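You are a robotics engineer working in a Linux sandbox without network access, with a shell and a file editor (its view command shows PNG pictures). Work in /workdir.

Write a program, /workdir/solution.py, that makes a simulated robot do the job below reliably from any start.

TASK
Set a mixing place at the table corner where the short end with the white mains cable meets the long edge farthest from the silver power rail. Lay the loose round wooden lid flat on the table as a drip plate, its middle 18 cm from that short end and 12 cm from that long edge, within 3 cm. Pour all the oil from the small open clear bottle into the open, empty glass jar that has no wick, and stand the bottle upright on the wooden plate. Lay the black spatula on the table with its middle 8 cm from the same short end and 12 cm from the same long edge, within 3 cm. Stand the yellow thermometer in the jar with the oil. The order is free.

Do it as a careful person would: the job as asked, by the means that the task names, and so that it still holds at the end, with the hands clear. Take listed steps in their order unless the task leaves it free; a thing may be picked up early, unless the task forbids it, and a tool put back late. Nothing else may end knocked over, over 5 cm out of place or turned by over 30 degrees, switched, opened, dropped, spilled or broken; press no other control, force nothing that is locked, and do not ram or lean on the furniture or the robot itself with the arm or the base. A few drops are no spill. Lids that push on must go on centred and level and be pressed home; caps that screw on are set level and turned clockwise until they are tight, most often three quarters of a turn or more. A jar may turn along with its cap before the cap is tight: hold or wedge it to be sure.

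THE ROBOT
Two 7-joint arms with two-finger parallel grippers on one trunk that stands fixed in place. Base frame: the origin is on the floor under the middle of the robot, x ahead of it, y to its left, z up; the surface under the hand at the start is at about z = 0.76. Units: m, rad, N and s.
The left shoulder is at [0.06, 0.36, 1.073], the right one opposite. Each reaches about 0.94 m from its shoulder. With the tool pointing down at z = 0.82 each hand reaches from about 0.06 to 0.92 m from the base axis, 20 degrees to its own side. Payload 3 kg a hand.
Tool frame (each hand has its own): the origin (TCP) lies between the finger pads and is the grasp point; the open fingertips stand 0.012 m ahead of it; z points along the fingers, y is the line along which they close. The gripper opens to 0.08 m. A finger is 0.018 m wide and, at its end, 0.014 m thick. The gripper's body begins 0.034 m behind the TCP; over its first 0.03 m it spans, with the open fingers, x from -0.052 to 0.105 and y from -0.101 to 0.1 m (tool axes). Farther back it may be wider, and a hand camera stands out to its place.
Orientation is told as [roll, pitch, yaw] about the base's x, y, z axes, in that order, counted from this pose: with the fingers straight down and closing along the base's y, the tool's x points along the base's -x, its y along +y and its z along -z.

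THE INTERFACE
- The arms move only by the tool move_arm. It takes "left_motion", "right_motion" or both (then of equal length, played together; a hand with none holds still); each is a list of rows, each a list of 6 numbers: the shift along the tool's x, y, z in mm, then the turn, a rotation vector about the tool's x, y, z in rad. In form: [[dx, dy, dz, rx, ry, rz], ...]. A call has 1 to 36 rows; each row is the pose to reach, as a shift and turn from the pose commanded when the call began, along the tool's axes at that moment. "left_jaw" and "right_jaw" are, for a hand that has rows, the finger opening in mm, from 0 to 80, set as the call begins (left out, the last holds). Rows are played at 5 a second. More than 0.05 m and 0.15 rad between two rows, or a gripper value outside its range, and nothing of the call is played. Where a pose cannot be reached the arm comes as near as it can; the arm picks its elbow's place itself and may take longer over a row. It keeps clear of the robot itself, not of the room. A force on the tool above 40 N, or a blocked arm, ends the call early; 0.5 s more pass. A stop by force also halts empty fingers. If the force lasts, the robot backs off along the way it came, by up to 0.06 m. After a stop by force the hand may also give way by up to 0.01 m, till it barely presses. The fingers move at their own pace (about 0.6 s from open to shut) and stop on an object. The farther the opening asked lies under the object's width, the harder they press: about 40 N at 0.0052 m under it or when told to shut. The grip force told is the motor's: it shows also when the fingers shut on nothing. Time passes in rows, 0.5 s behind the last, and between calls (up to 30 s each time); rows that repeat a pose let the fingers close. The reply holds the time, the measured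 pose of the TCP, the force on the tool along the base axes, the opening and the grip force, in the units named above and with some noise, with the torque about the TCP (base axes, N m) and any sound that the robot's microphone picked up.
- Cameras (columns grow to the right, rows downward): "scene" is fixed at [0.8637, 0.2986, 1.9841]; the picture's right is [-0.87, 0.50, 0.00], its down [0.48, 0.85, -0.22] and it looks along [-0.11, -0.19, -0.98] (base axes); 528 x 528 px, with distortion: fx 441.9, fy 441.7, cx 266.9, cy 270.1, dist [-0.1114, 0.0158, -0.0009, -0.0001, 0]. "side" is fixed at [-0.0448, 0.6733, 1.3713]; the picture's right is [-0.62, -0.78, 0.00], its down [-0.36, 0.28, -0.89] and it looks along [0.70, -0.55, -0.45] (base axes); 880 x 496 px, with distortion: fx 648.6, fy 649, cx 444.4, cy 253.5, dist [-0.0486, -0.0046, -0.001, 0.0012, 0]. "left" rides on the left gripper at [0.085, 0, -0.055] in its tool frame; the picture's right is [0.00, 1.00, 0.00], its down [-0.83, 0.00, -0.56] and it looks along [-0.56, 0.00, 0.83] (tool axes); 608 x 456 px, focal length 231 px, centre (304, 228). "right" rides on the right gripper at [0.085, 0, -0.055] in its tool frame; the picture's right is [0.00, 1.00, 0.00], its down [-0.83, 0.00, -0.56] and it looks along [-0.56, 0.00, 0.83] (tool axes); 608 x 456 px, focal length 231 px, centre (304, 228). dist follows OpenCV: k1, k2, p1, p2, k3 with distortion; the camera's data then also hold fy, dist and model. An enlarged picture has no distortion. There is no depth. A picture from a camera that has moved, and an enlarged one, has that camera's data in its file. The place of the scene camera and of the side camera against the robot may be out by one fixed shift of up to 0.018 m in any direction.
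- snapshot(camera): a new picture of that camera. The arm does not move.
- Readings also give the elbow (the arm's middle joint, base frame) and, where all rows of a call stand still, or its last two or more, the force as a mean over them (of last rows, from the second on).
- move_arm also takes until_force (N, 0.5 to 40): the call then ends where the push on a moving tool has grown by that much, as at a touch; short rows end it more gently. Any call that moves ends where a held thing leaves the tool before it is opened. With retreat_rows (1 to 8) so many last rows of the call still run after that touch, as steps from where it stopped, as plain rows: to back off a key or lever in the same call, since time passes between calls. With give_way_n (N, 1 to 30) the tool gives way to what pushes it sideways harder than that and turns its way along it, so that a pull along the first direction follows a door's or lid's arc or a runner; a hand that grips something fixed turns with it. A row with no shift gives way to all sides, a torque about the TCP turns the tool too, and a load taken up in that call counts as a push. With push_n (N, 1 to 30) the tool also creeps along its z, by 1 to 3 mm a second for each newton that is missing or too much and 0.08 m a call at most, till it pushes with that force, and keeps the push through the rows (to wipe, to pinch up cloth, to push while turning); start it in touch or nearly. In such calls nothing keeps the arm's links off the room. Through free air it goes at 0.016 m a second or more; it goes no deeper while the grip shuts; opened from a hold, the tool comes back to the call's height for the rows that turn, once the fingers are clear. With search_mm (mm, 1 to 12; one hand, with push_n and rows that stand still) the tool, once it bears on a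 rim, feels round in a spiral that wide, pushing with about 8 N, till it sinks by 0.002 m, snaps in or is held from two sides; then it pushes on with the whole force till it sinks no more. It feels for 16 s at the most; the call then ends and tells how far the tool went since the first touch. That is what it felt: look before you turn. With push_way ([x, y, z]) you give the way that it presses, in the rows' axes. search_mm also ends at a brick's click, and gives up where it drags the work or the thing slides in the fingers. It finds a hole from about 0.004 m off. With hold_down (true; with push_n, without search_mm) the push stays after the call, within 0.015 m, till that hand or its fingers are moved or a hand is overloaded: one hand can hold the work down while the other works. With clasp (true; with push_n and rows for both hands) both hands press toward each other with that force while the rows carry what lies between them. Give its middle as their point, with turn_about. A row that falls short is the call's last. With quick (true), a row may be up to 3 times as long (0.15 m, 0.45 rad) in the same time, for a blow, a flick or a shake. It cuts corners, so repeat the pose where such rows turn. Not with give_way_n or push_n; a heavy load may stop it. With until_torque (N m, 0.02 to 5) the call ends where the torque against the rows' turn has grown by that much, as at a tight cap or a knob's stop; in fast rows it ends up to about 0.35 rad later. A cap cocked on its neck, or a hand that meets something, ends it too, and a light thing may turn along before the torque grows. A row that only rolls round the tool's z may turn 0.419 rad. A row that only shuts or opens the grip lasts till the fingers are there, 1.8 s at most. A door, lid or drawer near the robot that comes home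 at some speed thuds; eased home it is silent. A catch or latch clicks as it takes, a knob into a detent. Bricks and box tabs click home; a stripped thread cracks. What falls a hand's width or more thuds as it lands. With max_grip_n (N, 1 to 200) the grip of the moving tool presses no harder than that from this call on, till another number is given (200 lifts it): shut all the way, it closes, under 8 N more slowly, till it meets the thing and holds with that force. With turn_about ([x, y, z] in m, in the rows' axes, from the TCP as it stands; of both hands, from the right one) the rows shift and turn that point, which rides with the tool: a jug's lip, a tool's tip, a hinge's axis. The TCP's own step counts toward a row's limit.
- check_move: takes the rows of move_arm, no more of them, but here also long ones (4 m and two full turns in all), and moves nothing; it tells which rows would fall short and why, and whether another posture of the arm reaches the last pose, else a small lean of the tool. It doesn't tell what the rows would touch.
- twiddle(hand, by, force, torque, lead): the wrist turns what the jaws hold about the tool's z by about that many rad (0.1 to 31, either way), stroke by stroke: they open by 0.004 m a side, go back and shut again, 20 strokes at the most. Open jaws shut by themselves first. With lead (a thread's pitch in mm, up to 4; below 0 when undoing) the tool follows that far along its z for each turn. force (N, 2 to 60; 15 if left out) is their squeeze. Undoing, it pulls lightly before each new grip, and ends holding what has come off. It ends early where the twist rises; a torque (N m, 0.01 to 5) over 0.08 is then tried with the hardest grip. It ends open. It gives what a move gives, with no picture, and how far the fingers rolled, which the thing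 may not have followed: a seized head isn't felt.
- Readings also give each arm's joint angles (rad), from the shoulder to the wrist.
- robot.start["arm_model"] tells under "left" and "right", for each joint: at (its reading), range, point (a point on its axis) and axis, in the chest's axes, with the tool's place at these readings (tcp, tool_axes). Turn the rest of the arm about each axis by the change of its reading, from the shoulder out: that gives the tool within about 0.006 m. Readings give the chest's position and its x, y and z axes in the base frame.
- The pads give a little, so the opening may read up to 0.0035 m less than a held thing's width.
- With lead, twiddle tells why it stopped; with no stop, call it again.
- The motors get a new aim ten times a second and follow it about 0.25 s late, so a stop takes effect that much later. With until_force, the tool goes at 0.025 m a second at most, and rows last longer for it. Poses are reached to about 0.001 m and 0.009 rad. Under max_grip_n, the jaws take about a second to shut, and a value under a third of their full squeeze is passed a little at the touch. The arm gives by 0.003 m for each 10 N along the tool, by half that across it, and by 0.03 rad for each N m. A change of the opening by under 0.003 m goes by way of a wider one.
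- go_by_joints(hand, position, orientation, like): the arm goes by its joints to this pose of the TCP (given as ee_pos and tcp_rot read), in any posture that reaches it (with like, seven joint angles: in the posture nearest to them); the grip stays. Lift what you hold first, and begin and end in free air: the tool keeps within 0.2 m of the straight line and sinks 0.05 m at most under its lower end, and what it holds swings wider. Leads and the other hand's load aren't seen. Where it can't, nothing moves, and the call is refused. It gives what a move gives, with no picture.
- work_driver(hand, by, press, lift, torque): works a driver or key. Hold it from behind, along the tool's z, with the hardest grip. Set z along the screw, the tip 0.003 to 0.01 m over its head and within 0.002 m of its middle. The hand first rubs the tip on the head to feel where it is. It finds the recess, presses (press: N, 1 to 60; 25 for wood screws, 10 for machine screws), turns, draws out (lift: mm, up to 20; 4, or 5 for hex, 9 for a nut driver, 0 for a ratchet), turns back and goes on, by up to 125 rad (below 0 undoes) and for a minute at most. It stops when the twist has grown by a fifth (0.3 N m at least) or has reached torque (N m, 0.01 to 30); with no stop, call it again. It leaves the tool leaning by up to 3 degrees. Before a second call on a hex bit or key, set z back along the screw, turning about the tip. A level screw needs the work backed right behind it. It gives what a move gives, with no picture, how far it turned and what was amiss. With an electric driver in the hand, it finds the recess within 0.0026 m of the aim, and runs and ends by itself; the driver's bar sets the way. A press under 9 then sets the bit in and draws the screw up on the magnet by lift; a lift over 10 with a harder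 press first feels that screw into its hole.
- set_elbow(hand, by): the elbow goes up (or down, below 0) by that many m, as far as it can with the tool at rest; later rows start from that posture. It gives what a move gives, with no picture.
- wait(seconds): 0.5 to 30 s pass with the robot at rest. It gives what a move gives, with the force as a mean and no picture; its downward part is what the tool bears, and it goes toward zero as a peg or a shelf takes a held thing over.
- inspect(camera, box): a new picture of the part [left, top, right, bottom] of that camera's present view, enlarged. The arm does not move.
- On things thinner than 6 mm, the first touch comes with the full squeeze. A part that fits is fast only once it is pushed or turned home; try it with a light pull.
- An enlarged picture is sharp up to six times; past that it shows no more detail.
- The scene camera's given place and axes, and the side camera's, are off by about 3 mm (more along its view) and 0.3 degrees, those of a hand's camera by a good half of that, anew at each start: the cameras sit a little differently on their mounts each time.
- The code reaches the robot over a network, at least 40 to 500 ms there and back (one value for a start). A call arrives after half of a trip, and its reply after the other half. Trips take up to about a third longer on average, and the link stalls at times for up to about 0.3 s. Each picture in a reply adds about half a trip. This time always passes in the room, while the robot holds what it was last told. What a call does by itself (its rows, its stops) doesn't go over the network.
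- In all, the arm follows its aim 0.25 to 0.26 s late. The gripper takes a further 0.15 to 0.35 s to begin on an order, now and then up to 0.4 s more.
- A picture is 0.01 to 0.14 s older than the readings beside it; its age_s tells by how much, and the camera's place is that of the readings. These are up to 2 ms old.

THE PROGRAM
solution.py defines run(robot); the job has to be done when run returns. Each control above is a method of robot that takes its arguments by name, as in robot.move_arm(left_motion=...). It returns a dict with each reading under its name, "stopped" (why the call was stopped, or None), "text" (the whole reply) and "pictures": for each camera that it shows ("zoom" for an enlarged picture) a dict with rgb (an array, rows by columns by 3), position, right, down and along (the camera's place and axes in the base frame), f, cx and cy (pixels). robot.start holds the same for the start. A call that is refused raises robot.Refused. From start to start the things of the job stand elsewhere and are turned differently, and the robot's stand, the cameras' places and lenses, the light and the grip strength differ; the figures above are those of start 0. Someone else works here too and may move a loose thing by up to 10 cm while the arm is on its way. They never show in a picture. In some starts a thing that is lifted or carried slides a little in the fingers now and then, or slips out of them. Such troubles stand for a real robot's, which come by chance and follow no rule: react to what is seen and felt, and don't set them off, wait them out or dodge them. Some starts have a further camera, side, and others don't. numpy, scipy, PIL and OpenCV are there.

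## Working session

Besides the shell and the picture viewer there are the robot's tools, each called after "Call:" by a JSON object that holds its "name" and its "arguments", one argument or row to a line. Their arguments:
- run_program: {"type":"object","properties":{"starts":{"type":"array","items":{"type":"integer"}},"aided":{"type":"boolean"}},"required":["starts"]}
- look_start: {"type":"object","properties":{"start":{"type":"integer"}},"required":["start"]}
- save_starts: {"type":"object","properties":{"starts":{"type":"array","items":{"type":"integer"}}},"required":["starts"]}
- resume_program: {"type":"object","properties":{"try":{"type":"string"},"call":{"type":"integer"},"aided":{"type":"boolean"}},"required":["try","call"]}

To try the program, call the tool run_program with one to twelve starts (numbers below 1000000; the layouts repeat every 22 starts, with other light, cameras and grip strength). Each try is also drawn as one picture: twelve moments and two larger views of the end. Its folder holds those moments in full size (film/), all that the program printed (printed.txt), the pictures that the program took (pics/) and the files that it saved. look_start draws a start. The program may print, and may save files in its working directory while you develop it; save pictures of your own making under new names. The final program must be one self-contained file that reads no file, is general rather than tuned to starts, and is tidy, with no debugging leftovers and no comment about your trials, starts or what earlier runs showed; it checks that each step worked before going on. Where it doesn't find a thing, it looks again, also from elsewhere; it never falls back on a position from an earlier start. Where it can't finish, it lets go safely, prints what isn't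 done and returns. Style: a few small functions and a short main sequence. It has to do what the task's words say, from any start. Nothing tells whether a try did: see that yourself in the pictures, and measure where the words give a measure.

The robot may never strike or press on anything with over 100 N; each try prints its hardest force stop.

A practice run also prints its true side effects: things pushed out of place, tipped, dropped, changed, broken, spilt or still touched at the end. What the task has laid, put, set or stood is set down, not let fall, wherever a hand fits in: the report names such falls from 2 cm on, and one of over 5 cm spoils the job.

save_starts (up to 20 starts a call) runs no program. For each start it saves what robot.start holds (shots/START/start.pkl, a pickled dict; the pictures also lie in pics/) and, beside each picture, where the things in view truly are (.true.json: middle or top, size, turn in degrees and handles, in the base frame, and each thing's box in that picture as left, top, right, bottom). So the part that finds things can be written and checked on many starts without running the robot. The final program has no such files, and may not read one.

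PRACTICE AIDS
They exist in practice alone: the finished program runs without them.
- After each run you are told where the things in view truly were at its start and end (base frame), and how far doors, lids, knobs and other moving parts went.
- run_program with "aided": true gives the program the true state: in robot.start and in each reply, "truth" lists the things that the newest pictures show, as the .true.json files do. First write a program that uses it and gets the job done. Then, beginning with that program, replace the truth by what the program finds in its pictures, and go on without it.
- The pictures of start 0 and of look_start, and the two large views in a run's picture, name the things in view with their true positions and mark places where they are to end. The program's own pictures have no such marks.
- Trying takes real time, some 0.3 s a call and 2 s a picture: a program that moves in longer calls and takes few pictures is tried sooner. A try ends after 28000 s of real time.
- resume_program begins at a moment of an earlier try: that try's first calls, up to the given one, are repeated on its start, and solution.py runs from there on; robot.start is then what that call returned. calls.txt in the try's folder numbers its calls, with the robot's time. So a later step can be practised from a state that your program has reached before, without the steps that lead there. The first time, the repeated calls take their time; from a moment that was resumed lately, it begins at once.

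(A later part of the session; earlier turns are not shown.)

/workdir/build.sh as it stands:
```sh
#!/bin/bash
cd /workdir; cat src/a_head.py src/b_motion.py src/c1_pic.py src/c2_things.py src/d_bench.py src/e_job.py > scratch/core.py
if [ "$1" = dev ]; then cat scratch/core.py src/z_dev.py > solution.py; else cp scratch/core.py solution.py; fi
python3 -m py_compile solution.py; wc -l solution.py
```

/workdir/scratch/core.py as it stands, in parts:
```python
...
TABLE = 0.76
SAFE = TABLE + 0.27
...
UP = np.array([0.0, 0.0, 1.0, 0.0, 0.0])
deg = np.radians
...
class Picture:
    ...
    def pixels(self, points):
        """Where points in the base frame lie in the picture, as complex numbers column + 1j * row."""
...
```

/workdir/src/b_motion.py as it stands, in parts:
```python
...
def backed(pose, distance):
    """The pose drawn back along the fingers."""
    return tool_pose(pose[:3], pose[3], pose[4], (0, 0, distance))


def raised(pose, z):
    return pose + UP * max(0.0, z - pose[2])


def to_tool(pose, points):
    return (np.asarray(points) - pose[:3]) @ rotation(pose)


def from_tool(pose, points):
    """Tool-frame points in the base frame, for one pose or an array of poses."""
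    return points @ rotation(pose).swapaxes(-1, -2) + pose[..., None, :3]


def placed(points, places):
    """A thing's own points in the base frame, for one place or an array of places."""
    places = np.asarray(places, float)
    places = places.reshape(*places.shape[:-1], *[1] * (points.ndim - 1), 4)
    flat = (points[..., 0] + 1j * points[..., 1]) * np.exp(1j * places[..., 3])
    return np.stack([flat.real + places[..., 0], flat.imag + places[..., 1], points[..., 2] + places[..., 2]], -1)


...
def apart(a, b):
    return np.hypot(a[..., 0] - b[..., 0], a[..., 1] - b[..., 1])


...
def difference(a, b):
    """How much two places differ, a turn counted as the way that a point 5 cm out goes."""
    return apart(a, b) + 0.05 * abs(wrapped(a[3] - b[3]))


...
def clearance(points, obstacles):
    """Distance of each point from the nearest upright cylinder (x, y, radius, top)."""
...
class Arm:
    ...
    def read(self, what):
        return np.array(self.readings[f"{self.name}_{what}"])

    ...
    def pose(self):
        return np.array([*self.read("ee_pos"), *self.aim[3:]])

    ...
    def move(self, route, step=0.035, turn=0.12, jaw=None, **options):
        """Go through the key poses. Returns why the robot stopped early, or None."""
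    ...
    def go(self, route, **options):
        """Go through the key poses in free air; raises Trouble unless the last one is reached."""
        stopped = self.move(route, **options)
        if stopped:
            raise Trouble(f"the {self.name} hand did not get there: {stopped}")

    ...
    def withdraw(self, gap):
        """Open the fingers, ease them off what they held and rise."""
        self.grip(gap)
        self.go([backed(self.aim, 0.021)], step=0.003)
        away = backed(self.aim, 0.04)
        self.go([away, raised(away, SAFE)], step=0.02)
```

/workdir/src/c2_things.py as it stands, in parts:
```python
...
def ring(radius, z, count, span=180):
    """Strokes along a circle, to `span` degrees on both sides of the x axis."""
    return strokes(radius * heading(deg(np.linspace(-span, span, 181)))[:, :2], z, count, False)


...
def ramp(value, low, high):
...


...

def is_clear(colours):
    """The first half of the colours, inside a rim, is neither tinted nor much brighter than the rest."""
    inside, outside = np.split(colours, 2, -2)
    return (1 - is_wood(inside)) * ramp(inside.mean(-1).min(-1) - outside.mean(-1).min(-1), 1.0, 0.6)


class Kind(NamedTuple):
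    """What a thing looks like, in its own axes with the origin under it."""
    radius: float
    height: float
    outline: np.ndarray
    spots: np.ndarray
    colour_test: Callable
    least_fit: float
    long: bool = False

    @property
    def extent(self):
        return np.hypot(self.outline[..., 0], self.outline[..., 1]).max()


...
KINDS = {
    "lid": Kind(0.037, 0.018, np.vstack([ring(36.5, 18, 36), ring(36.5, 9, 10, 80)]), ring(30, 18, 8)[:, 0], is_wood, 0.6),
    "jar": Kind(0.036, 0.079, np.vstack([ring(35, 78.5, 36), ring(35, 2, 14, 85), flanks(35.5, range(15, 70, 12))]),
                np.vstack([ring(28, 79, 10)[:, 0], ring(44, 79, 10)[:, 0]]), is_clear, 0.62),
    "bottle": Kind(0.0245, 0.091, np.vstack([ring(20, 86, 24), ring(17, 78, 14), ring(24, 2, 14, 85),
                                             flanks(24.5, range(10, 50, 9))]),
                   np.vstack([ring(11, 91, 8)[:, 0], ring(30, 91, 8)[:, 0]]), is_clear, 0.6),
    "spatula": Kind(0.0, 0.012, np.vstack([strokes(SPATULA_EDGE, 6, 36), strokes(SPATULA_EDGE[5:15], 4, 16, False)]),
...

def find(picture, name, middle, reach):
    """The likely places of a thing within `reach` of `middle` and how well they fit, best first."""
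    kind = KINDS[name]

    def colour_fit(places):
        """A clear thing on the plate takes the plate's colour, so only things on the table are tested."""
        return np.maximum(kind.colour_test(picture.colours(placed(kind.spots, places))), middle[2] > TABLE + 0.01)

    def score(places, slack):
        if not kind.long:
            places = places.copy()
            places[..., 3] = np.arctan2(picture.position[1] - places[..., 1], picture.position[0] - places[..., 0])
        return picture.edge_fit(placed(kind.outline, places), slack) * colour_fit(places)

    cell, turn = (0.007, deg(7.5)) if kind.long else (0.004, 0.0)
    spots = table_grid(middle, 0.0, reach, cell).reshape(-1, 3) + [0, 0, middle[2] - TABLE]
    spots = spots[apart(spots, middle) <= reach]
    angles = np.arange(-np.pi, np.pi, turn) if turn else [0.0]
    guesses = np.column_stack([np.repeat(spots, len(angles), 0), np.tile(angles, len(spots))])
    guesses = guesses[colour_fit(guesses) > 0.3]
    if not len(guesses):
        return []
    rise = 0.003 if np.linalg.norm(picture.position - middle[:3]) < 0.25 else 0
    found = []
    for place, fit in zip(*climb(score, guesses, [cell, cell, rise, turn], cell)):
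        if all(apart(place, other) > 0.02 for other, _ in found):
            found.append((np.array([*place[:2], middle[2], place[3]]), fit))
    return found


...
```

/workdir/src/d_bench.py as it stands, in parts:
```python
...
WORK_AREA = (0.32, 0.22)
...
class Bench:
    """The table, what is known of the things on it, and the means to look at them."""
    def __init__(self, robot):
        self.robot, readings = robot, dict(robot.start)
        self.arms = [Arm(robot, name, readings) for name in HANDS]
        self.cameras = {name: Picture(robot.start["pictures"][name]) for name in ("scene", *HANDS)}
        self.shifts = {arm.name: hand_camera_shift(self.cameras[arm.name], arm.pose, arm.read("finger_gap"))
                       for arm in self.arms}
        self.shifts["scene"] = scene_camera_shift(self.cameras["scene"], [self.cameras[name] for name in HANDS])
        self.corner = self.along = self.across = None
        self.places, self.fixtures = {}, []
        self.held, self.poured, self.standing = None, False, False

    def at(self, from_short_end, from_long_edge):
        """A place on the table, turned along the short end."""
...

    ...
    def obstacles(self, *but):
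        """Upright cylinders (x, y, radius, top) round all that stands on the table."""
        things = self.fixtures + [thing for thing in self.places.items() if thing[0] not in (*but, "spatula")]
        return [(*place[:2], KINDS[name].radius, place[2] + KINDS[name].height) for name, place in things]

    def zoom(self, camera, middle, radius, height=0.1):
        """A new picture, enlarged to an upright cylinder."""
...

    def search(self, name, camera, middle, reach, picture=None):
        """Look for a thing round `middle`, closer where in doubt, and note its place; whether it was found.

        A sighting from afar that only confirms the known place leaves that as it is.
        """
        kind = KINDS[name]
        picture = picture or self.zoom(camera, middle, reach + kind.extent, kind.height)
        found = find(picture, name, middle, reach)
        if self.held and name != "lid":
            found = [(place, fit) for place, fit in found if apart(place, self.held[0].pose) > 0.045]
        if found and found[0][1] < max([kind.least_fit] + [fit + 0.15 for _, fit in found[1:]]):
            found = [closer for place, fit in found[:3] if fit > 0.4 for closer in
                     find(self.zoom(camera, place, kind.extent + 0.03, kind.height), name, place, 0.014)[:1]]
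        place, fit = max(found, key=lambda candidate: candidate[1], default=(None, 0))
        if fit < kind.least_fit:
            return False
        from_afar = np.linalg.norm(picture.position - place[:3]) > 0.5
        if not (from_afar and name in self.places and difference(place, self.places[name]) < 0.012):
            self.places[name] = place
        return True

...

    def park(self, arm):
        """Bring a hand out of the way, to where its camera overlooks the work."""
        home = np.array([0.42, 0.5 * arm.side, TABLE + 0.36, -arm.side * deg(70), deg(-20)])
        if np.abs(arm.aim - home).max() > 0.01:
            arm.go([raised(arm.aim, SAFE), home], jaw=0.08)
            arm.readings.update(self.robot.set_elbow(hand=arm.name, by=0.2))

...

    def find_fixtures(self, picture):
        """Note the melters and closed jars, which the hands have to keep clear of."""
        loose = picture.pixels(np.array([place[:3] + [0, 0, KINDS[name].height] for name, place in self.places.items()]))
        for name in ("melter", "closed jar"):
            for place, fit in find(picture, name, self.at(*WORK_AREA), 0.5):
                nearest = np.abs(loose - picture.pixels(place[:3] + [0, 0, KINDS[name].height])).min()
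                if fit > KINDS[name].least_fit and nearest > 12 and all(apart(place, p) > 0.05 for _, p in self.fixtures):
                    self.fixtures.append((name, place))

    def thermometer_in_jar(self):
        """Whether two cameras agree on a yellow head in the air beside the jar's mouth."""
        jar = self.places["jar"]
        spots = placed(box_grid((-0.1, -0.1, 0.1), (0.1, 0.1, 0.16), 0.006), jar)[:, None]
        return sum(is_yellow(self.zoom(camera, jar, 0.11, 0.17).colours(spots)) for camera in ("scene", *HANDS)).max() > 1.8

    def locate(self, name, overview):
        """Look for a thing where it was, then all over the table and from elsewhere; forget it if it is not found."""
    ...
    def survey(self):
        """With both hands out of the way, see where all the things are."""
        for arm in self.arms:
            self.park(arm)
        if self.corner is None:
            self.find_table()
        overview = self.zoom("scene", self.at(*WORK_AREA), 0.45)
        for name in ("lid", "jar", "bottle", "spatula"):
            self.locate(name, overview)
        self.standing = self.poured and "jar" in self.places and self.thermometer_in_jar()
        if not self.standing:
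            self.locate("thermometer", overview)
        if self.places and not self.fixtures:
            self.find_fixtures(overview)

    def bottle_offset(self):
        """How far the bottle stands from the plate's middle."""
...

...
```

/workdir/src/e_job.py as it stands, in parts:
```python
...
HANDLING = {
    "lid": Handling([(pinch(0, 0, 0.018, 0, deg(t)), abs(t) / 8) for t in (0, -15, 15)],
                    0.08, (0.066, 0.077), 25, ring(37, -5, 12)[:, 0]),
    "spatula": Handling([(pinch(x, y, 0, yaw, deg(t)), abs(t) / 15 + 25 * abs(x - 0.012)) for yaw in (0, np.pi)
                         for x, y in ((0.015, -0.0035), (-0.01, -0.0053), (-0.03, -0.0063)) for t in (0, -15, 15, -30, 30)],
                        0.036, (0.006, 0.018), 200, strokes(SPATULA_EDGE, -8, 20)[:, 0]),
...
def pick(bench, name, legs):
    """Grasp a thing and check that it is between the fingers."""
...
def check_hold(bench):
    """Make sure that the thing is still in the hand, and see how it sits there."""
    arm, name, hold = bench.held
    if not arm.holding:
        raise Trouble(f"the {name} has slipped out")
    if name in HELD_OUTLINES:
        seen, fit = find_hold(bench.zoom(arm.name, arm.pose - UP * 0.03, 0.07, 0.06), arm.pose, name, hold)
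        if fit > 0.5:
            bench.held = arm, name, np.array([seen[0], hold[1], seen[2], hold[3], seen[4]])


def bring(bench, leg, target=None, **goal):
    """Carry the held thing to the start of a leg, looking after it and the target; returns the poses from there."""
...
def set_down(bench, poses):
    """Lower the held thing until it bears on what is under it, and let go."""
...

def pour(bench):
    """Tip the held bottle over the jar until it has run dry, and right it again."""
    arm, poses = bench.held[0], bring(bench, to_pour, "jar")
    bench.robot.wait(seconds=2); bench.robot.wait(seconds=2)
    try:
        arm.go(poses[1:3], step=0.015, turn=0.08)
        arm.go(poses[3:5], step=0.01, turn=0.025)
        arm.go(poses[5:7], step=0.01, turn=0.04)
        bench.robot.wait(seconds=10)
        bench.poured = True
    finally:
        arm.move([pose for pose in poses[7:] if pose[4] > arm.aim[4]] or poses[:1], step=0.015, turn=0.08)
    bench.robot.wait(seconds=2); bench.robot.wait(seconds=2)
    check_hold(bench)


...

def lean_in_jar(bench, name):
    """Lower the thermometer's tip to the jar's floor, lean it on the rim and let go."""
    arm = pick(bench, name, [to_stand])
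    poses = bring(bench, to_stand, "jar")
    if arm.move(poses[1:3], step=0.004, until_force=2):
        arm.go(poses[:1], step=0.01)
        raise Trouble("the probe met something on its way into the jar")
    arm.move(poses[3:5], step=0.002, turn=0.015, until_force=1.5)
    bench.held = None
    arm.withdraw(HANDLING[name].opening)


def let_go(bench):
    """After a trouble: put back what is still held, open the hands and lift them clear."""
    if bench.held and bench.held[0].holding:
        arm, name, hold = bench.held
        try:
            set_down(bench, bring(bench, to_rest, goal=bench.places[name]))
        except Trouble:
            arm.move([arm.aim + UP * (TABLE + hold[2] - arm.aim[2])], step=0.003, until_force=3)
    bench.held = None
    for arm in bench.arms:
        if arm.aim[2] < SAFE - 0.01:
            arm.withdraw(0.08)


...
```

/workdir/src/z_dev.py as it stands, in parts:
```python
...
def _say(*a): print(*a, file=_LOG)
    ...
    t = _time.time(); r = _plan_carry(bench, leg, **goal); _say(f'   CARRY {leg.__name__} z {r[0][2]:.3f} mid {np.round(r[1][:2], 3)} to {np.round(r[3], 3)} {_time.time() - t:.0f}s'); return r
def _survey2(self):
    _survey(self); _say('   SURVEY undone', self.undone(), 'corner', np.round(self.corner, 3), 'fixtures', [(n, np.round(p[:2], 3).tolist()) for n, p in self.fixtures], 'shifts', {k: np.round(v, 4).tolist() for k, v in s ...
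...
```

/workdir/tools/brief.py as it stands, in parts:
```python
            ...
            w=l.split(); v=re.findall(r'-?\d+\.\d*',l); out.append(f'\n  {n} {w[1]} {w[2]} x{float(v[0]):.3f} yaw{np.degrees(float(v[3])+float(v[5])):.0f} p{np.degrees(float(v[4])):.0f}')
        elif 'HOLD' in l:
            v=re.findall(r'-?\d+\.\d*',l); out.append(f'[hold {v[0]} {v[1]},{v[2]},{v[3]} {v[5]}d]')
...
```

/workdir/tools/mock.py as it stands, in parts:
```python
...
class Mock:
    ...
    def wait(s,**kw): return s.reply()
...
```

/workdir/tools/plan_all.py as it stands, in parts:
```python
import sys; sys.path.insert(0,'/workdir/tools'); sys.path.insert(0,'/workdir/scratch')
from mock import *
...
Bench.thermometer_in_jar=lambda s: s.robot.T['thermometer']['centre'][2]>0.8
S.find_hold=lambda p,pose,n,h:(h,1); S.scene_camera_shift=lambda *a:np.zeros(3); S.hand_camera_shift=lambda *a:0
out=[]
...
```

```bash
cd /workdir && cat > tools/sub.py <<'EOF'
def sub(p, pairs):
    p='/workdir/src/'+p; s=open(p).read()
    for a,b in pairs:
        assert s.count(a)==1,(p,a,s.count(a)); s=s.replace(a,b)
    open(p,'w').write(s)
def between(p,a,b,new):
    p='/workdir/src/'+p; s=open(p).read(); i=s.index(a); j=s.index(b,i) if b else len(s); open(p,'w').write(s[:i]+new+s[j:])
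EOF
python3 - <<'EOF'
import sys; sys.path.insert(0,'/workdir/tools')
from sub import *
between('c2_things.py','def is_clear(','class Kind','''def is_clear(colours):
    """Given three rings of colours (mouth, round it, body): nothing reddish, and no bright cap on the mouth."""
    mouth, around, body = np.split(colours, 3, -2)
    reddish = np.maximum(*(np.median(part[..., 0] - part[..., 1], -1) for part in (mouth, body)))
    return ramp(reddish, 0.08, 0.04) * ramp(mouth.mean(-1).min(-1) - around.mean(-1).min(-1), 1.0, 0.6)


def is_any_colour(colours):
    return np.ones(colours.shape[:-2])


''')
sub('c2_things.py',[('np.vstack([ring(28, 79, 10)[:, 0], ring(44, 79, 10)[:, 0]])','np.vstack([ring(28, 79, 10), ring(44, 79, 10), ring(28, 40, 10)])[:, 0]'),
('np.vstack([ring(11, 91, 8)[:, 0], ring(30, 91, 8)[:, 0]])','np.vstack([ring(11, 91, 8), ring(30, 91, 8), ring(19, 45, 8)])[:, 0]'),
('''def find(picture, name, middle, reach):''','''def kind_at(name, place):
    """What a thing looks like at this place; on the plate, the bottle takes its colour and stands out less."""
    return KINDS[name]._replace(colour_test=is_any_colour, least_fit=0.52) if place[2] > TABLE + 0.01 else KINDS[name]


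def find(picture, name, middle, reach):'''),
('''    kind = KINDS[name]

    def colour_fit(places):
        """A clear thing on the plate takes the plate's colour, so only things on the table are tested."""
        return np.maximum(kind.colour_test(picture.colours(placed(kind.spots, places))), middle[2] > TABLE + 0.01)
''','''    kind = kind_at(name, middle)

    def colour_fit(places):
        return kind.colour_test(picture.colours(placed(kind.spots, places)))
''')])
between('d_bench.py','    def search(','    def park(','''    def in_sight(self, picture, name, place):
        """Whether a thing at this place would be neither behind a fixture nor the very thing that is held."""
        sight = np.linspace(picture.position, place[:3] + [0, 0, KINDS[name].height], 100)
        in_hand = self.held and name != "lid" and apart(place, self.held[0].pose) < 0.045
        return not in_hand and clearance(sight, self.obstacles(*self.places)).min() > -0.02

    def search(self, name, camera, middle, reach, picture=None):
        """Look for a thing round `middle`, closer where in doubt, and note its place; whether it was found.

        A sighting from afar that only confirms the known place leaves that as it is.
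        """
        kind = kind_at(name, middle)
        picture = picture or self.zoom(camera, middle, reach + kind.extent, kind.height)
        found = [(place, fit) for place, fit in find(picture, name, middle, reach) if self.in_sight(picture, name, place)]
        if found and found[0][1] < max([kind.least_fit] + [fit + 0.15 for _, fit in found[1:]]):
            found = [closer for place, fit in found[:3] if fit > 0.4 for closer in
                     find(self.zoom(camera, place, kind.extent + 0.03, kind.height), name, place, 0.014)[:1]]
        place, fit = max(found, key=lambda candidate: candidate[1], default=(None, 0))
        if fit < kind.least_fit:
            return False
        from_afar = np.linalg.norm(picture.position - place[:3]) > 0.5
        if not (from_afar and name in self.places and difference(place, self.places[name]) < 0.012):
            self.places[name] = place
        return True

    def recheck(self, name, cameras):
        """Look for a thing round its last place with one camera after another; whether it was found."""
        place = self.places[name]
        return any(self.search(name, camera, place, 0.03 if place[2] > TABLE + 0.01 else 0.125) for camera in cameras)

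''')
sub('d_bench.py',[('''        things = self.fixtures + [thing for thing in self.places.items() if thing[0] not in (*but, "spatula")]
''','''        things = self.fixtures + [thing for thing in self.places.items() if thing[0] not in (*but, "spatula")]
'''),
('''        for name in ("lid", "jar", "bottle", "spatula"):
            self.locate(name, overview)
''','''        self.locate("lid", overview)
        if not self.fixtures:
            self.find_fixtures(overview)
        for name in ("jar", "bottle", "spatula"):
            self.locate(name, overview)
'''),
('''        if self.places and not self.fixtures:
            self.find_fixtures(overview)
''',''),
('self.held, self.poured, self.standing = None, False, False','self.held, self.tippings, self.poured, self.standing = None, 0, False, False')])
between('d_bench.py','    def find_fixtures(','    def thermometer_in_jar','''    def find_fixtures(self, picture):
        """Note the melters and closed jars, which the hands have to keep clear of."""
        tops = [place[:3] + [0, 0, KINDS[name].height] for name, place in self.places.items()]
        for name in ("melter", "closed jar"):
            for place, fit in find(picture, name, self.at(*WORK_AREA), 0.5):
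                top = place[:3] + [0, 0, KINDS[name].height]
                if fit > KINDS[name].least_fit and all(abs(picture.pixels(top) - picture.pixels(other)) > 15 for other in tops):
                    self.fixtures.append((name, place))
                    tops.append(top)

''')
sub('e_job.py',[('''        if fit > 0.5:
            bench.held''','''        if fit > 0.5 and (np.abs(seen - hold) > [0.005, np.inf, 0.005, np.inf, deg(6)]).any():
            bench.held''')])
between('e_job.py','def pour(bench)','def lean_in_jar','''def oil_tint(bench):
    """How yellow the inside of the held bottle looks."""
    arm, _, hold = bench.held
    inside = from_tool(arm.pose, to_tool(hold, np.vstack([ring(radius, 60, 16)[:, 0] for radius in (4, 8, 12)])))
    colours = bench.zoom(arm.name, arm.pose - UP * 0.03, 0.07, 0.06).colours(inside)
    return np.median(colours[:, 1] - colours[:, 2])


def pour(bench):
    """Tip the held bottle over the jar, right it again and see that the oil is gone; a second tipping leaves none."""
    arm, poses = bench.held[0], bring(bench, to_pour, "jar")
    tint = oil_tint(bench)
    try:
        arm.go(poses[1:3], step=0.015, turn=0.08)
        arm.go(poses[3:5], step=0.01, turn=0.025)
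        arm.go(poses[5:7], step=0.01, turn=0.04)
        bench.robot.wait(seconds=10)
        bench.tippings += 1
    finally:
        arm.move([pose for pose in poses[7:] if pose[4] > arm.aim[4]] or poses[:1], step=0.015, turn=0.08)
    check_hold(bench)
    bench.poured = oil_tint(bench) < tint - 0.02 or bench.tippings > 1


def empty_and_stand(bench, name):
    pick(bench, name, [to_rest] if bench.poured else [to_pour, to_rest])
    while not bench.poured:
        pour(bench)
    set_down(bench, bring(bench, to_rest, "lid"))


''')
between('e_job.py','def let_go(',None,'''def let_go(bench, name):
    """After a trouble: put back what is still held, open the hand and lift it clear."""
    if bench.held and bench.held[0].holding:
        arm, _, hold = bench.held
        try:
            set_down(bench, bring(bench, to_rest, goal=bench.places[name]))
        except Trouble:
            arm.move([arm.aim + UP * (TABLE + hold[2] - arm.aim[2])], step=0.003, until_force=3)
    bench.held = None
    for arm in bench.arms:
        if arm.aim[2] < SAFE - 0.01:
            arm.withdraw(HANDLING[name].opening)


# ---------------------------------------------------------------- the job

STEPS = {"lid": lay, "spatula": lay, "bottle": empty_and_stand, "thermometer": lean_in_jar}
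NEEDS = {"bottle": {"jar", "lid"}, "thermometer": {"jar"}}
MOST_TRIES = 5


def next_step(bench, tries):
    """The thing to deal with next: in the usual order, but those that gave less trouble first."""
    undone = bench.undone()
    ready = [name for name in undone if {name, *NEEDS.get(name, ())} <= set(bench.places) and tries[name] < MOST_TRIES
             and not (name == "lid" and bench.bottle_offset() < 0.05)
             and not (name == "bottle" and "lid" in undone and bench.bottle_offset() >= 0.05)
             and not (name == "thermometer" and not bench.poured)]
    return min(ready, key=lambda name: tries[name] + 2 * (name == "thermometer"), default=None)


def attempt(bench, name):
    try:
        STEPS[name](bench, name)
    except Trouble as trouble:
        print(f"The {name} has to wait: {trouble}.")
        let_go(bench, name)


def run(robot):
    bench, tries = Bench(robot), dict.fromkeys(STEPS, 0)
    try:
        bench.survey()
        while name := next_step(bench, tries):
            tries[name] += 1
            attempt(bench, name)
            bench.survey()
    except (Trouble, robot.Refused) as trouble:
        print(f"Stopped: {trouble}.")
    undone = bench.undone()
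    print(f"Not done: {', '.join(undone)}." if undone else "The mixing place is set.")
''')
sub('b_motion.py',[('''        self.go([backed(self.aim, 0.021)], step=0.003)
        away = backed(self.aim, 0.04)
        self.go([away, raised(away, SAFE)], step=0.02)
''','''        self.move([backed(self.aim, 0.021)], step=0.003)
        away = backed(self.aim, 0.04)
        self.move([away, raised(away, SAFE)], step=0.02)
''')])
sub('z_dev.py',[('''def _survey2(''','''_oil_tint = oil_tint
def oil_tint(bench):
    r = _oil_tint(bench); _say(f'   TINT {r:.3f}'); return r
def _survey2(''')])
p='/workdir/tools/brief.py'; s=open(p).read()
s=s.replace("        elif 'HOLD' in l:","        elif 'TINT' in l: out.append('tint'+l.split()[1])\n        elif 'HOLD' in l:")
open(p,'w').write(s)
p='/workdir/tools/plan_all.py'; s=open(p).read()
s=s.replace("S.find_hold=","S.oil_tint=lambda b:-b.tippings; S.find_hold=")
open(p,'w').write(s)
EOF
./build.sh dev; cd scratch; (OMP_NUM_THREADS=1 python3 ../tools/plan_all.py 0 1 2 3 4 5 6 7 8 9 10 > p1.txt 2>&1 &  OMP_NUM_THREADS=1 python3 ../tools/plan_all.py 11 12 13 14 15 16 17 18 19 20 21 > p2.txt 2>&1; wait); cat p1.txt p2.txt | cut -c1-330
```

```text
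1153 solution.py
0 18s | lid r y64 p0 rest0.9^0.03 | spa l y-45 p0 rest2.5^0.06 | bot l y-192 p62 pour2.9^0.03 rest0.7^0.03 | the l y-45 p8 stand1.2^0.03 ;  
1 16s | lid r y62 p0 rest3.8^0.03 | spa l y-45 p-15 rest3.4^0.11 | bot l y-190 p62 pour2.4^0.03 rest0.7^0.03 | the l y-45 p0 stand3.5^0.03 ;  
2 18s | lid r y75 p0 rest0.9^0.03 | spa l y-45 p0 rest3.1^0.11 | bot l y-193 p62 pour2.3^0.03 rest0.8^0.03 | the l y-45 p8 stand1.1^0.03 ;  
3 22s | lid r y76 p0 rest0.9^0.03 | bot l y-76 p62 pour1.4^0.03 pour1.1^0.03 rest0.8^0.03 | spa l y-45 p0 rest8.0^0.14 | the l y-45 p8 stand1.2^0.03 The spatula has to wait: no free way to grasp the spatula.; ;  
4 18s | lid r y64 p0 rest0.9^0.03 | spa l y-45 p15 rest3.1^0.11 | bot l y-192 p62 pour2.8^0.03 rest0.7^0.03 | the l y-45 p8 stand1.1^0.03 ;  
5 17s | lid r y64 p0 rest0.9^0.03 | spa l y-45 p0 rest3.1^0.11 | bot l y-192 p62 pour2.8^0.03 rest0.7^0.03 | the l y-45 p8 stand1.1^0.03 ;  
6 18s | lid r y72 p0 rest0.9^0.03 | bot l y-92 p52 pour1.3^0.03 rest0.8^0.03 | spa l y-45 p0 rest8.0^0.14 | the l y-45 p8 stand1.1^0.03 The spatula has to wait: no free way to grasp the spatula.; ;  
7 18s | lid r y64 p0 rest0.9^0.03 | spa l y-45 p15 rest4.3^0.11 | bot l y-192 p62 pour2.8^0.03 rest0.8^0.03 | the l y-45 p8 stand1.1^0.03 ;  
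8 16s | lid r y64 p0 rest0.9^0.03 | spa l y-45 p-15 rest3.2^0.11 | bot l y-192 p52 pour2.7^0.03 rest0.8^0.03 | the l y-45 p8 stand1.1^0.03 ;  
9 15s | lid r y77 p0 rest0.9^0.03 | spa l y-45 p0 rest2.5^0.06 | bot l y-189 p62 pour3.6^0.03 rest0.8^0.03 | the l y-45 p0 stand3.4^0.03 ;  
10 17s | lid r y64 p0 rest0.9^0.03 | spa l y-45 p-15 rest5.3^0.11 | bot l y-192 p62 pour2.7^0.03 rest0.9^0.03 | the l y-45 p8 stand1.1^0.03 ;  
11 15s | lid r y66 p0 rest0.9^0.03 | spa l y-45 p15 rest4.1^0.11 | bot l y-189 p62 pour2.5^0.03 rest0.7^0.03 | the l y-45 p8 stand1.1^0.03 ;  
12 16s | lid r y76 p0 rest0.9^0.03 | spa l y-45 p15 rest5.7^0.03 | bot r y147 p62 pour3.6^0.11 rest0.8^0.03 | the l y-45 p8 stand1.1^0.03 ;  
13 17s | lid r y76 p0 rest0.9^0.03 | spa l y-45 p-15 rest3.2^0.11 | bot l y-181 p62 pour2.5^0.03 rest0.8^0.03 | the l y-45 p8 stand1.1^0.03 ;  
14 20s | lid r y76 p0 rest0.9^0.03 | spa l y-45 p30 rest4.2^0.11 | bot l y-181 p62 pour2.6^0.03 rest0.7^0.03 | the l y-45 p8 stand1.1^0.03 ;  
15 19s | lid r y76 p0 rest0.9^0.03 | spa l y-45 p15 rest4.0^0.11 | bot l y-181 p62 pour2.6^0.03 rest0.7^0.03 | the l y-45 p8 stand1.1^0.03 ;  
16 15s | lid r y64 p0 rest0.9^0.03 | spa l y-45 p15 rest4.1^0.11 | bot l y-192 p62 pour2.8^0.03 rest0.7^0.03 | the l y-45 p8 stand1.1^0.03 ;  
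17 19s | lid r y66 p0 rest0.9^0.03 | spa l y-45 p0 rest3.7^0.14 | bot l y-103 p62 pour1.1^0.03 rest0.8^0.03 | the l y-45 p8 stand1.0^0.03 ;  
18 16s | lid r y64 p0 rest0.9^0.03 | spa l y-45 p30 rest9.3^0.03 | bot l y-192 p62 pour2.8^0.03 rest0.9^0.03 | the l y-45 p8 stand1.1^0.03 ;  
19 17s | lid r y63 p-15 rest0.9^0.03 | spa r y0 p0 rest3.1^0.11 | bot l y-156 p62 pour2.5^0.03 rest0.8^0.03 | the l y0 p8 stand1.4^0.03 ;  
20 16s | lid r y66 p0 rest4.3^0.03 | spa l y-45 p0 rest3.3^0.14 | bot l y-91 p62 pour1.1^0.03 rest0.7^0.03 | the l y-45 p8 stand1.1^0.03 ;  
21 16s | lid r y64 p0 rest0.9^0.03 | spa l y-45 p15 rest3.8^0.11 | bot l y-192 p62 pour2.8^0.03 rest0.8^0.03 | the l y-45 p8 stand1.1^0.03 ;  
```

Call:
{"name": "run_program", "arguments": {
  "starts": [6,15,16,17,18,19,20,21],
  "aided": true
}}

```text
start 6: the program ran to its end; ended at 271 s after 143 calls; force stops 0; side effects: none; picture: runs/016_start6/film.png
truly, at the start (base frame, m): wooden lid middle [0.644, -0.233, 0.771], turned -135.0 degrees; class table top [1.167, 0.346, 0.76], turned -135.0 degrees; oil bottle middle [0.592, 0.022, 0.805], turned 71.0 degrees; candle jar middle [0.506, 0.079, 0.8], turned -42.0 degrees; spatula middle [0.621, 0.095, 0.765], turned -45.0 degrees; thermometer middle [0.702, 0.19, 0.775], turned -135.0 degrees; jar top [0.506, 0.079, 0.77], turned -42.0 degrees; bottle stand middle [1.178, 0.171, 0.78], turned 130.0 degrees; probe cap middle [0.649, 0.242, 0.766], turned -135.0 degrees; wick tube middle [0.496, -0.314, 0.766], turned -132.0 degrees; melter lid middle [0.839, -0.136, 0.938], turned -127.0 degrees; laminated menu middle [0.686, -0.264, 0.761], turned -43.0 degrees; laminated guide middle [0.689, -0.266, 0.762], turned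 -44.0 degrees; care card middle [0.681, -0.318, 0.762], turned -43.0 degrees; work mat middle [0.698, -0.265, 0.76], turned -43.0 degrees; wick sticker middle [0.644, -0.049, 0.762], turned -121.0 degrees
truly, at the end (base frame, m): wooden lid middle [0.442, -0.07, 0.768], turned -140.0 degrees; class table top [1.167, 0.346, 0.76], turned -135.0 degrees; oil bottle middle [0.443, -0.063, 0.822], turned 72.0 degrees; candle jar middle [0.506, 0.079, 0.8], turned -42.0 degrees; spatula middle [0.375, -0.144, 0.764], turned -68.0 degrees; thermometer middle [0.517, 0.062, 0.843], turned -154.0 degrees; jar top [0.506, 0.079, 0.77], turned -42.0 degrees; bottle stand middle [1.178, 0.171, 0.78], turned 130.0 degrees; probe cap middle [0.5, 0.1, 0.781], turned -154.0 degrees; sticker backing middle [0.644, -0.048, 0.761], turned -121.0 degrees; wick sticker middle [0.644, -0.049, 0.762], turned -121.0 degrees; laminated guide middle [0.765, 0.226, 0.761], turned -134.0 degrees; laminated menu middle [0.768, 0.224, 0.762], turned -134.0 degrees; wick tube middle [0.496, -0.314, 0.766], turned -132.0 degrees; work mat middle [0.778, 0.212, 0.76], turned -135.0 degrees; wick tube middle [0.757, 0.024, 0.767], turned -42.0 degrees
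truly, parts that move: melter handle turns from 0 (shut) to 132 (open) degrees: 0 at the start, 0 to 0 on the way, 0 at the end; melter heat switch turns from 0 (shut) to 14 (open) degrees: -0 at the start, -0 to -0 on the way, -0 at the end; power button slides from 0 (shut) to 1 (open) mm: -0 at the start, -0 to -0 on the way, -0 at the end; unit button slides from 0 (shut) to 1 (open) mm: -0 at the start, -0 to -0 on the way, -0 at the end; melter handle turns from 0 (shut) to 132 (open) degrees: 0 at the start, 0 to 0 on the way, 0 at the end; melter handle turns from 0 (shut) to 132 (open) degrees: 0 at the start, 0 to 0 on the way, 0 at the end
The spatula has to wait: no free way to grasp the spatula.
The spatula has to wait: the left hand did not get there: stopped in row 8 (left hand): the held thing left the tool; the commanded pose is now the measured one.
Stopped: the left hand did not get there: out of reach.
Not done: thermometer.

start 15: the program ran to its end; ended at 257 s after 119 calls; force stops 0; side effects: none; picture: runs/016_start15/film.png
truly, at the start (base frame, m): wooden lid middle [0.608, -0.198, 0.771], turned -135.0 degrees; class table top [1.132, 0.382, 0.76], turned -135.0 degrees; oil bottle middle [0.711, -0.031, 0.805], turned -43.0 degrees; candle jar middle [0.467, 0.103, 0.8], turned -180.0 degrees; spatula middle [0.587, 0.154, 0.765], turned -45.0 degrees; thermometer middle [0.666, 0.225, 0.775], turned -135.0 degrees; jar top [0.467, 0.103, 0.77], turned -180.0 degrees; bottle stand middle [1.131, 0.197, 0.78], turned 131.0 degrees; melter lid middle [0.804, -0.1, 0.938], turned -127.0 degrees; probe cap middle [0.614, 0.277, 0.766], turned -135.0 degrees; wick tube middle [0.461, -0.279, 0.766], turned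 -132.0 degrees; laminated menu middle [0.651, -0.229, 0.761], turned -43.0 degrees; laminated guide middle [0.654, -0.23, 0.762], turned -44.0 degrees; melter lid middle [0.889, 0.115, 0.938], turned 124.0 degrees; care card middle [0.646, -0.283, 0.762], turned -43.0 degrees; work mat middle [0.663, -0.23, 0.76], turned -43.0 degrees
truly, at the end (base frame, m): wooden lid middle [0.403, -0.034, 0.768], turned -138.0 degrees; class table top [1.132, 0.382, 0.76], turned -135.0 degrees; oil bottle middle [0.403, -0.034, 0.822], turned 29.0 degrees; candle jar middle [0.467, 0.103, 0.8], turned -180.0 degrees; spatula middle [0.33, -0.107, 0.764], turned -48.0 degrees; thermometer middle [0.489, 0.076, 0.831], turned 29.0 degrees; jar top [0.467, 0.103, 0.77], turned -180.0 degrees; bottle stand middle [1.131, 0.197, 0.78], turned 131.0 degrees; wick tube middle [0.461, -0.279, 0.766], turned -132.0 degrees
truly, parts that move: melter handle turns from 0 (shut) to 132 (open) degrees: 0 at the start, 0 to 0 on the way, 0 at the end; melter heat switch turns from 0 (shut) to 14 (open) degrees: -0 at the start, -0 to -0 on the way, -0 at the end; power button slides from 0 (shut) to 1 (open) mm: -0 at the start, -0 to -0 on the way, -0 at the end; unit button slides from 0 (shut) to 1 (open) mm: -0 at the start, -0 to -0 on the way, -0 at the end; melter handle turns from 0 (shut) to 132 (open) degrees: 0 at the start, 0 to 0 on the way, 0 at the end; melter handle turns from 0 (shut) to 132 (open) degrees: 0 at the start, 0 to 0 on the way, 0 at the end; melter handle turns from 0 (shut) to 132 (open) degrees: 0 at the start, 0 to 0 on the way, 0 at the end
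The mixing place is set.

start 16: the program ran to its end; ended at 241 s after 127 calls; force stops 0; side effects: none; picture: runs/016_start16/film.png
truly, at the start (base frame, m): wooden lid middle [0.643, -0.163, 0.771], turned -135.0 degrees; class table top [1.167, 0.417, 0.76], turned -135.0 degrees; oil bottle middle [0.746, 0.004, 0.805], turned -43.0 degrees; candle jar middle [0.518, 0.146, 0.8], turned 67.0 degrees; spatula middle [0.628, 0.178, 0.765], turned -45.0 degrees; thermometer middle [0.702, 0.26, 0.775], turned -135.0 degrees; jar top [0.518, 0.146, 0.77], turned 67.0 degrees; bottle stand middle [1.302, 0.249, 0.78], turned -45.0 degrees; wick tube middle [0.496, -0.244, 0.766], turned -132.0 degrees; melter lid middle [0.839, -0.065, 0.938], turned -127.0 degrees; laminated menu middle [0.686, -0.194, 0.761], turned -43.0 degrees; laminated guide middle [0.689, -0.195, 0.762], turned -44.0 degrees; work mat middle [0.698, -0.194, 0.76], turned -43.0 degrees; care card middle [0.681, -0.248, 0.762], turned -43.0 degrees; wick sticker middle [0.644, 0.021, 0.762], turned -121.0 degrees; sticker backing middle [0.644, 0.023, 0.761], turned -121.0 degrees
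truly, at the end (base frame, m): wooden lid middle [0.436, 0.0, 0.768], turned -140.0 degrees; class table top [1.167, 0.417, 0.76], turned -135.0 degrees; oil bottle middle [0.438, -0.002, 0.822], turned -14.0 degrees; candle jar middle [0.518, 0.146, 0.8], turned 67.0 degrees; spatula middle [0.363, -0.074, 0.764], turned -48.0 degrees; thermometer middle [0.531, 0.129, 0.843], turned -145.0 degrees; jar top [0.518, 0.146, 0.77], turned 67.0 degrees; bottle stand middle [1.302, 0.249, 0.78], turned -45.0 degrees; wick tube middle [0.496, -0.244, 0.766], turned -132.0 degrees
truly, parts that move: melter handle turns from 0 (shut) to 132 (open) degrees: 0 at the start, 0 to 0 on the way, 0 at the end; melter heat switch turns from 0 (shut) to 14 (open) degrees: -0 at the start, -0 to -0 on the way, -0 at the end; power button slides from 0 (shut) to 1 (open) mm: -0 at the start, -0 to -0 on the way, -0 at the end; unit button slides from 0 (shut) to 1 (open) mm: -0 at the start, -0 to -0 on the way, -0 at the end; melter handle turns from 0 (shut) to 132 (open) degrees: 0 at the start, 0 to 0 on the way, 0 at the end; melter handle turns from 0 (shut) to 132 (open) degrees: 0 at the start, 0 to 0 on the way, 0 at the end; melter handle turns from 0 (shut) to 132 (open) degrees: 0 at the start, 0 to 0 on the way, 0 at the end
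The mixing place is set.

start 17: the program ran to its end; ended at 248 s after 130 calls; force stops 0; side effects: none; picture: runs/016_start17/film.png
truly, at the start (base frame, m): wooden lid middle [0.679, -0.127, 0.771], turned -135.0 degrees; class table top [1.202, 0.452, 0.76], turned -135.0 degrees; oil bottle middle [0.606, 0.072, 0.805], turned 176.0 degrees; candle jar middle [0.531, 0.216, 0.8], turned 47.0 degrees; spatula middle [0.672, 0.201, 0.765], turned -45.0 degrees; thermometer middle [0.737, 0.296, 0.775], turned -135.0 degrees; jar top [0.531, 0.216, 0.77], turned 47.0 degrees; bottle stand middle [1.282, 0.293, 0.78], turned -40.0 degrees; melter lid middle [0.875, -0.029, 0.938], turned -127.0 degrees; probe cap middle [0.685, 0.348, 0.766], turned -135.0 degrees; wick tube middle [0.531, -0.208, 0.766], turned -132.0 degrees; laminated menu middle [0.721, -0.158, 0.761], turned -43.0 degrees; laminated guide middle [0.725, -0.16, 0.762], turned -44.0 degrees; work mat middle [0.733, -0.159, 0.76], turned -43.0 degrees; care card middle [0.717, -0.212, 0.762], turned -43.0 degrees; melter handle middle [0.883, 0.04, 0.875], turned to 0.0 degrees (shut 0.0, open 132.0)
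truly, at the end (base frame, m): wooden lid middle [0.477, 0.033, 0.768], turned -142.0 degrees; class table top [1.202, 0.452, 0.76], turned -135.0 degrees; oil bottle middle [0.476, 0.032, 0.822], turned -178.0 degrees; candle jar middle [0.531, 0.216, 0.8], turned 47.0 degrees; spatula middle [0.409, -0.041, 0.764], turned -48.0 degrees; thermometer middle [0.537, 0.196, 0.843], turned -160.0 degrees; jar top [0.531, 0.216, 0.77], turned 47.0 degrees; bottle stand middle [1.282, 0.293, 0.78], turned -40.0 degrees; probe cap middle [0.525, 0.236, 0.781], turned -160.0 degrees
truly, parts that move: melter handle turns from 0 (shut) to 132 (open) degrees: 0 at the start, 0 to 0 on the way, 0 at the end; melter heat switch turns from 0 (shut) to 14 (open) degrees: -0 at the start, -0 to -0 on the way, -0 at the end; power button slides from 0 (shut) to 1 (open) mm: -0 at the start, -0 to -0 on the way, -0 at the end; unit button slides from 0 (shut) to 1 (open) mm: -0 at the start, -0 to -0 on the way, -0 at the end; melter handle turns from 0 (shut) to 132 (open) degrees: 0 at the start, 0 to 0 on the way, 0 at the end; melter handle turns from 0 (shut) to 132 (open) degrees: 0 at the start, 0 to 0 on the way, 0 at the end
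The mixing place is set.

start 18: the program ran to its end; ended at 244 s after 124 calls; force stops 0; side effects: none; picture: runs/016_start18/film.png
truly, at the start (base frame, m): wooden lid middle [0.643, -0.163, 0.771], turned -135.0 degrees; class table top [1.167, 0.417, 0.76], turned -135.0 degrees; oil bottle middle [0.746, 0.004, 0.805], turned -43.0 degrees; candle jar middle [0.501, 0.107, 0.8], turned 74.0 degrees; spatula middle [0.605, 0.188, 0.765], turned -45.0 degrees; thermometer middle [0.702, 0.26, 0.775], turned -135.0 degrees; jar top [0.501, 0.107, 0.77], turned 74.0 degrees; bottle stand middle [1.269, 0.191, 0.78], turned -135.0 degrees; probe cap middle [0.649, 0.312, 0.766], turned -135.0 degrees; melter lid middle [0.839, -0.065, 0.938], turned -127.0 degrees; care card middle [0.681, -0.248, 0.762], turned -43.0 degrees; melter lid middle [0.925, 0.15, 0.938], turned 124.0 degrees; wick tube middle [0.496, -0.244, 0.766], turned -132.0 degrees; laminated guide middle [0.689, -0.195, 0.762], turned -44.0 degrees; laminated menu middle [0.686, -0.194, 0.761], turned -43.0 degrees; work mat middle [0.698, -0.194, 0.76], turned -43.0 degrees
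truly, at the end (base frame, m): wooden lid middle [0.44, -0.003, 0.768], turned -142.0 degrees; class table top [1.167, 0.417, 0.76], turned -135.0 degrees; oil bottle middle [0.44, 0.001, 0.822], turned -16.0 degrees; candle jar middle [0.501, 0.107, 0.8], turned 74.0 degrees; spatula middle [0.37, -0.077, 0.764], turned -47.0 degrees; thermometer middle [0.515, 0.092, 0.843], turned -149.0 degrees; jar top [0.501, 0.107, 0.77], turned 74.0 degrees; bottle stand middle [1.269, 0.191, 0.78], turned -135.0 degrees; wick tube middle [0.496, -0.244, 0.766], turned -132.0 degrees
truly, parts that move: melter heat switch turns from 0 (shut) to 14 (open) degrees: -0 at the start, -0 to -0 on the way, -0 at the end; melter handle turns from 0 (shut) to 132 (open) degrees: 0 at the start, 0 to 0 on the way, 0 at the end; power button slides from 0 (shut) to 1 (open) mm: -0 at the start, -0 to -0 on the way, -0 at the end; unit button slides from 0 (shut) to 1 (open) mm: -0 at the start, -0 to -0 on the way, -0 at the end; melter handle turns from 0 (shut) to 132 (open) degrees: 0 at the start, 0 to 0 on the way, 0 at the end; melter handle turns from 0 (shut) to 132 (open) degrees: 0 at the start, 0 to 0 on the way, 0 at the end; melter handle turns from 0 (shut) to 132 (open) degrees: 0 at the start, 0 to 0 on the way, 0 at the end
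The mixing place is set.

start 19: the program ran to its end; ended at 244 s after 121 calls; force stops 0; side effects: none; picture: runs/016_start19/film.png
truly, at the start (base frame, m): wooden lid middle [0.82, -0.11, 0.771], turned -90.0 degrees; class table top [0.78, 0.67, 0.76], turned -90.0 degrees; oil bottle middle [0.775, 0.08, 0.805], turned 2.0 degrees; candle jar middle [0.508, 0.006, 0.8], turned -157.0 degrees; spatula middle [0.573, 0.129, 0.765], turned 0.0 degrees; thermometer middle [0.562, 0.23, 0.775], turned -90.0 degrees; jar top [0.508, 0.006, 0.77], turned -157.0 degrees; bottle stand middle [0.909, 0.622, 0.78], turned -2.0 degrees; melter lid middle [0.798, 0.31, 0.938], turned 169.0 degrees; probe cap middle [0.488, 0.23, 0.766], turned -90.0 degrees; laminated guide middle [0.581, 0.301, 0.761], turned -89.0 degrees; laminated menu middle [0.585, 0.302, 0.762], turned -89.0 degrees; work mat middle [0.6, 0.3, 0.76], turned -90.0 degrees
truly, at the end (base frame, m): wooden lid middle [0.563, -0.14, 0.768], turned -85.0 degrees; class table top [0.78, 0.67, 0.76], turned -90.0 degrees; oil bottle middle [0.564, -0.142, 0.822], turned 37.0 degrees; candle jar middle [0.508, 0.006, 0.8], turned -157.0 degrees; spatula middle [0.566, -0.241, 0.764], turned -2.0 degrees; thermometer middle [0.505, -0.014, 0.843], turned 175.0 degrees; jar top [0.508, 0.006, 0.77], turned -157.0 degrees; bottle stand middle [0.909, 0.622, 0.78], turned -2.0 degrees; laminated guide middle [0.581, 0.3, 0.761], turned -89.0 degrees; laminated menu middle [0.585, 0.302, 0.762], turned -89.0 degrees; work mat middle [0.6, 0.3, 0.76], turned -90.0 degrees
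truly, parts that move: melter heat switch turns from 0 (shut) to 14 (open) degrees: -0 at the start, -0 to -0 on the way, -0 at the end; melter handle turns from 0 (shut) to 132 (open) degrees: 0 at the start, 0 to 0 on the way, 0 at the end; power button slides from 0 (shut) to 1 (open) mm: -0 at the start, -0 to -0 on the way, -0 at the end; unit button slides from 0 (shut) to 1 (open) mm: -0 at the start, -0 to -0 on the way, -0 at the end; melter handle turns from 0 (shut) to 132 (open) degrees: 0 at the start, 0 to 0 on the way, 0 at the end; melter handle turns from 0 (shut) to 132 (open) degrees: 0 at the start, 0 to 0 on the way, 0 at the end; melter handle turns from 0 (shut) to 132 (open) degrees: 0 at the start, 0 to 0 on the way, 0 at the end
The mixing place is set.

start 20: the program ran to its end; ended at 254 s after 124 calls; force stops 0; side effects: none; picture: runs/016_start20/film.png
truly, at the start (base frame, m): wooden lid middle [0.679, -0.127, 0.771], turned -135.0 degrees; class table top [1.202, 0.452, 0.76], turned -135.0 degrees; oil bottle middle [0.556, 0.06, 0.805], turned -33.0 degrees; candle jar middle [0.511, 0.146, 0.8], turned 107.0 degrees; spatula middle [0.673, 0.201, 0.765], turned -45.0 degrees; thermometer middle [0.737, 0.295, 0.775], turned -135.0 degrees; jar top [0.511, 0.146, 0.77], turned 107.0 degrees; bottle stand middle [1.304, 0.227, 0.78], turned -135.0 degrees; melter lid middle [0.875, -0.03, 0.938], turned -127.0 degrees
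truly, at the end (base frame, m): wooden lid middle [0.475, 0.034, 0.768], turned -142.0 degrees; class table top [1.202, 0.452, 0.76], turned -135.0 degrees; oil bottle middle [0.475, 0.032, 0.822], turned -25.0 degrees; candle jar middle [0.511, 0.146, 0.8], turned 107.0 degrees; spatula middle [0.403, -0.04, 0.764], turned -48.0 degrees; thermometer middle [0.524, 0.13, 0.843], turned -146.0 degrees; jar top [0.511, 0.146, 0.77], turned 107.0 degrees; bottle stand middle [1.304, 0.227, 0.78], turned -135.0 degrees
truly, parts that move: melter handle turns from 0 (shut) to 132 (open) degrees: 0 at the start, 0 to 0 on the way, 0 at the end; melter heat switch turns from 0 (shut) to 14 (open) degrees: -0 at the start, -0 to -0 on the way, -0 at the end; power button slides from 0 (shut) to 1 (open) mm: -0 at the start, -0 to -0 on the way, -0 at the end; unit button slides from 0 (shut) to 1 (open) mm: -0 at the start, -0 to -0 on the way, -0 at the end; melter handle turns from 0 (shut) to 132 (open) degrees: 0 at the start, 0 to 0 on the way, 0 at the end; melter handle turns from 0 (shut) to 132 (open) degrees: 0 at the start, 0 to 0 on the way, 0 at the end
The mixing place is set.

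start 21: the program ran to its end; ended at 308 s after 162 calls; force stops 0; side effects: none; picture: runs/016_start21/film.png
truly, at the start (base frame, m): wooden lid middle [0.643, -0.163, 0.771], turned -135.0 degrees; class table top [1.167, 0.417, 0.76], turned -135.0 degrees; oil bottle middle [0.746, 0.004, 0.805], turned -43.0 degrees; candle jar middle [0.503, 0.156, 0.8], turned -23.0 degrees; spatula middle [0.606, 0.187, 0.765], turned -45.0 degrees; thermometer middle [0.702, 0.26, 0.775], turned -135.0 degrees; jar top [0.503, 0.156, 0.77], turned -23.0 degrees; bottle stand middle [1.269, 0.191, 0.78], turned -135.0 degrees; melter lid middle [0.839, -0.065, 0.938], turned -127.0 degrees; laminated guide middle [0.689, -0.195, 0.762], turned -44.0 degrees; laminated menu middle [0.686, -0.194, 0.761], turned -43.0 degrees; work mat middle [0.698, -0.194, 0.76], turned -43.0 degrees; care card middle [0.681, -0.248, 0.762], turned -43.0 degrees; melter handle middle [0.848, 0.005, 0.875], turned to 0.0 degrees (shut 0.0, open 132.0); melter heat switch middle [0.812, -0.101, 0.784], turned to -0.0 degrees (shut 0.0, open 14.0); melter handle middle [0.904, -0.038, 0.875], turned to 0.0 degrees (shut 0.0, open 132.0)
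truly, at the end (base frame, m): wooden lid middle [0.437, -0.001, 0.768], turned -144.0 degrees; class table top [1.167, 0.417, 0.76], turned -135.0 degrees; oil bottle middle [0.434, -0.005, 0.822], turned 16.0 degrees; candle jar middle [0.503, 0.156, 0.8], turned -23.0 degrees; spatula middle [0.367, -0.072, 0.764], turned -67.0 degrees; thermometer middle [0.516, 0.139, 0.843], turned -146.0 degrees; jar top [0.503, 0.156, 0.77], turned -23.0 degrees; bottle stand middle [1.269, 0.191, 0.78], turned -135.0 degrees; wick tube middle [0.496, -0.244, 0.766], turned -132.0 degrees
truly, parts that move: melter handle turns from 0 (shut) to 132 (open) degrees: 0 at the start, 0 to 0 on the way, 0 at the end; melter heat switch turns from 0 (shut) to 14 (open) degrees: -0 at the start, -0 to -0 on the way, -0 at the end; melter handle turns from 0 (shut) to 132 (open) degrees: 0 at the start, 0 to 0 on the way, 0 at the end; melter handle turns from 0 (shut) to 132 (open) degrees: 0 at the start, 0 to 0 on the way, 0 at the end; power button slides from 0 (shut) to 1 (open) mm: -0 at the start, -0 to -0 on the way, -0 at the end; unit button slides from 0 (shut) to 1 (open) mm: -0 at the start, -0 to -0 on the way, -0 at the end; melter handle turns from 0 (shut) to 132 (open) degrees: 0 at the start, 0 to 0 on the way, 0 at the end
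The lid has to wait: the right hand did not get there: stopped in row 9 (right hand): the held thing left the tool; the commanded pose is now the measured one.
The spatula has to wait: the left hand did not get there: stopped in row 7 (left hand): the held thing left the tool; the commanded pose is now the measured one.
The mixing place is set.
```

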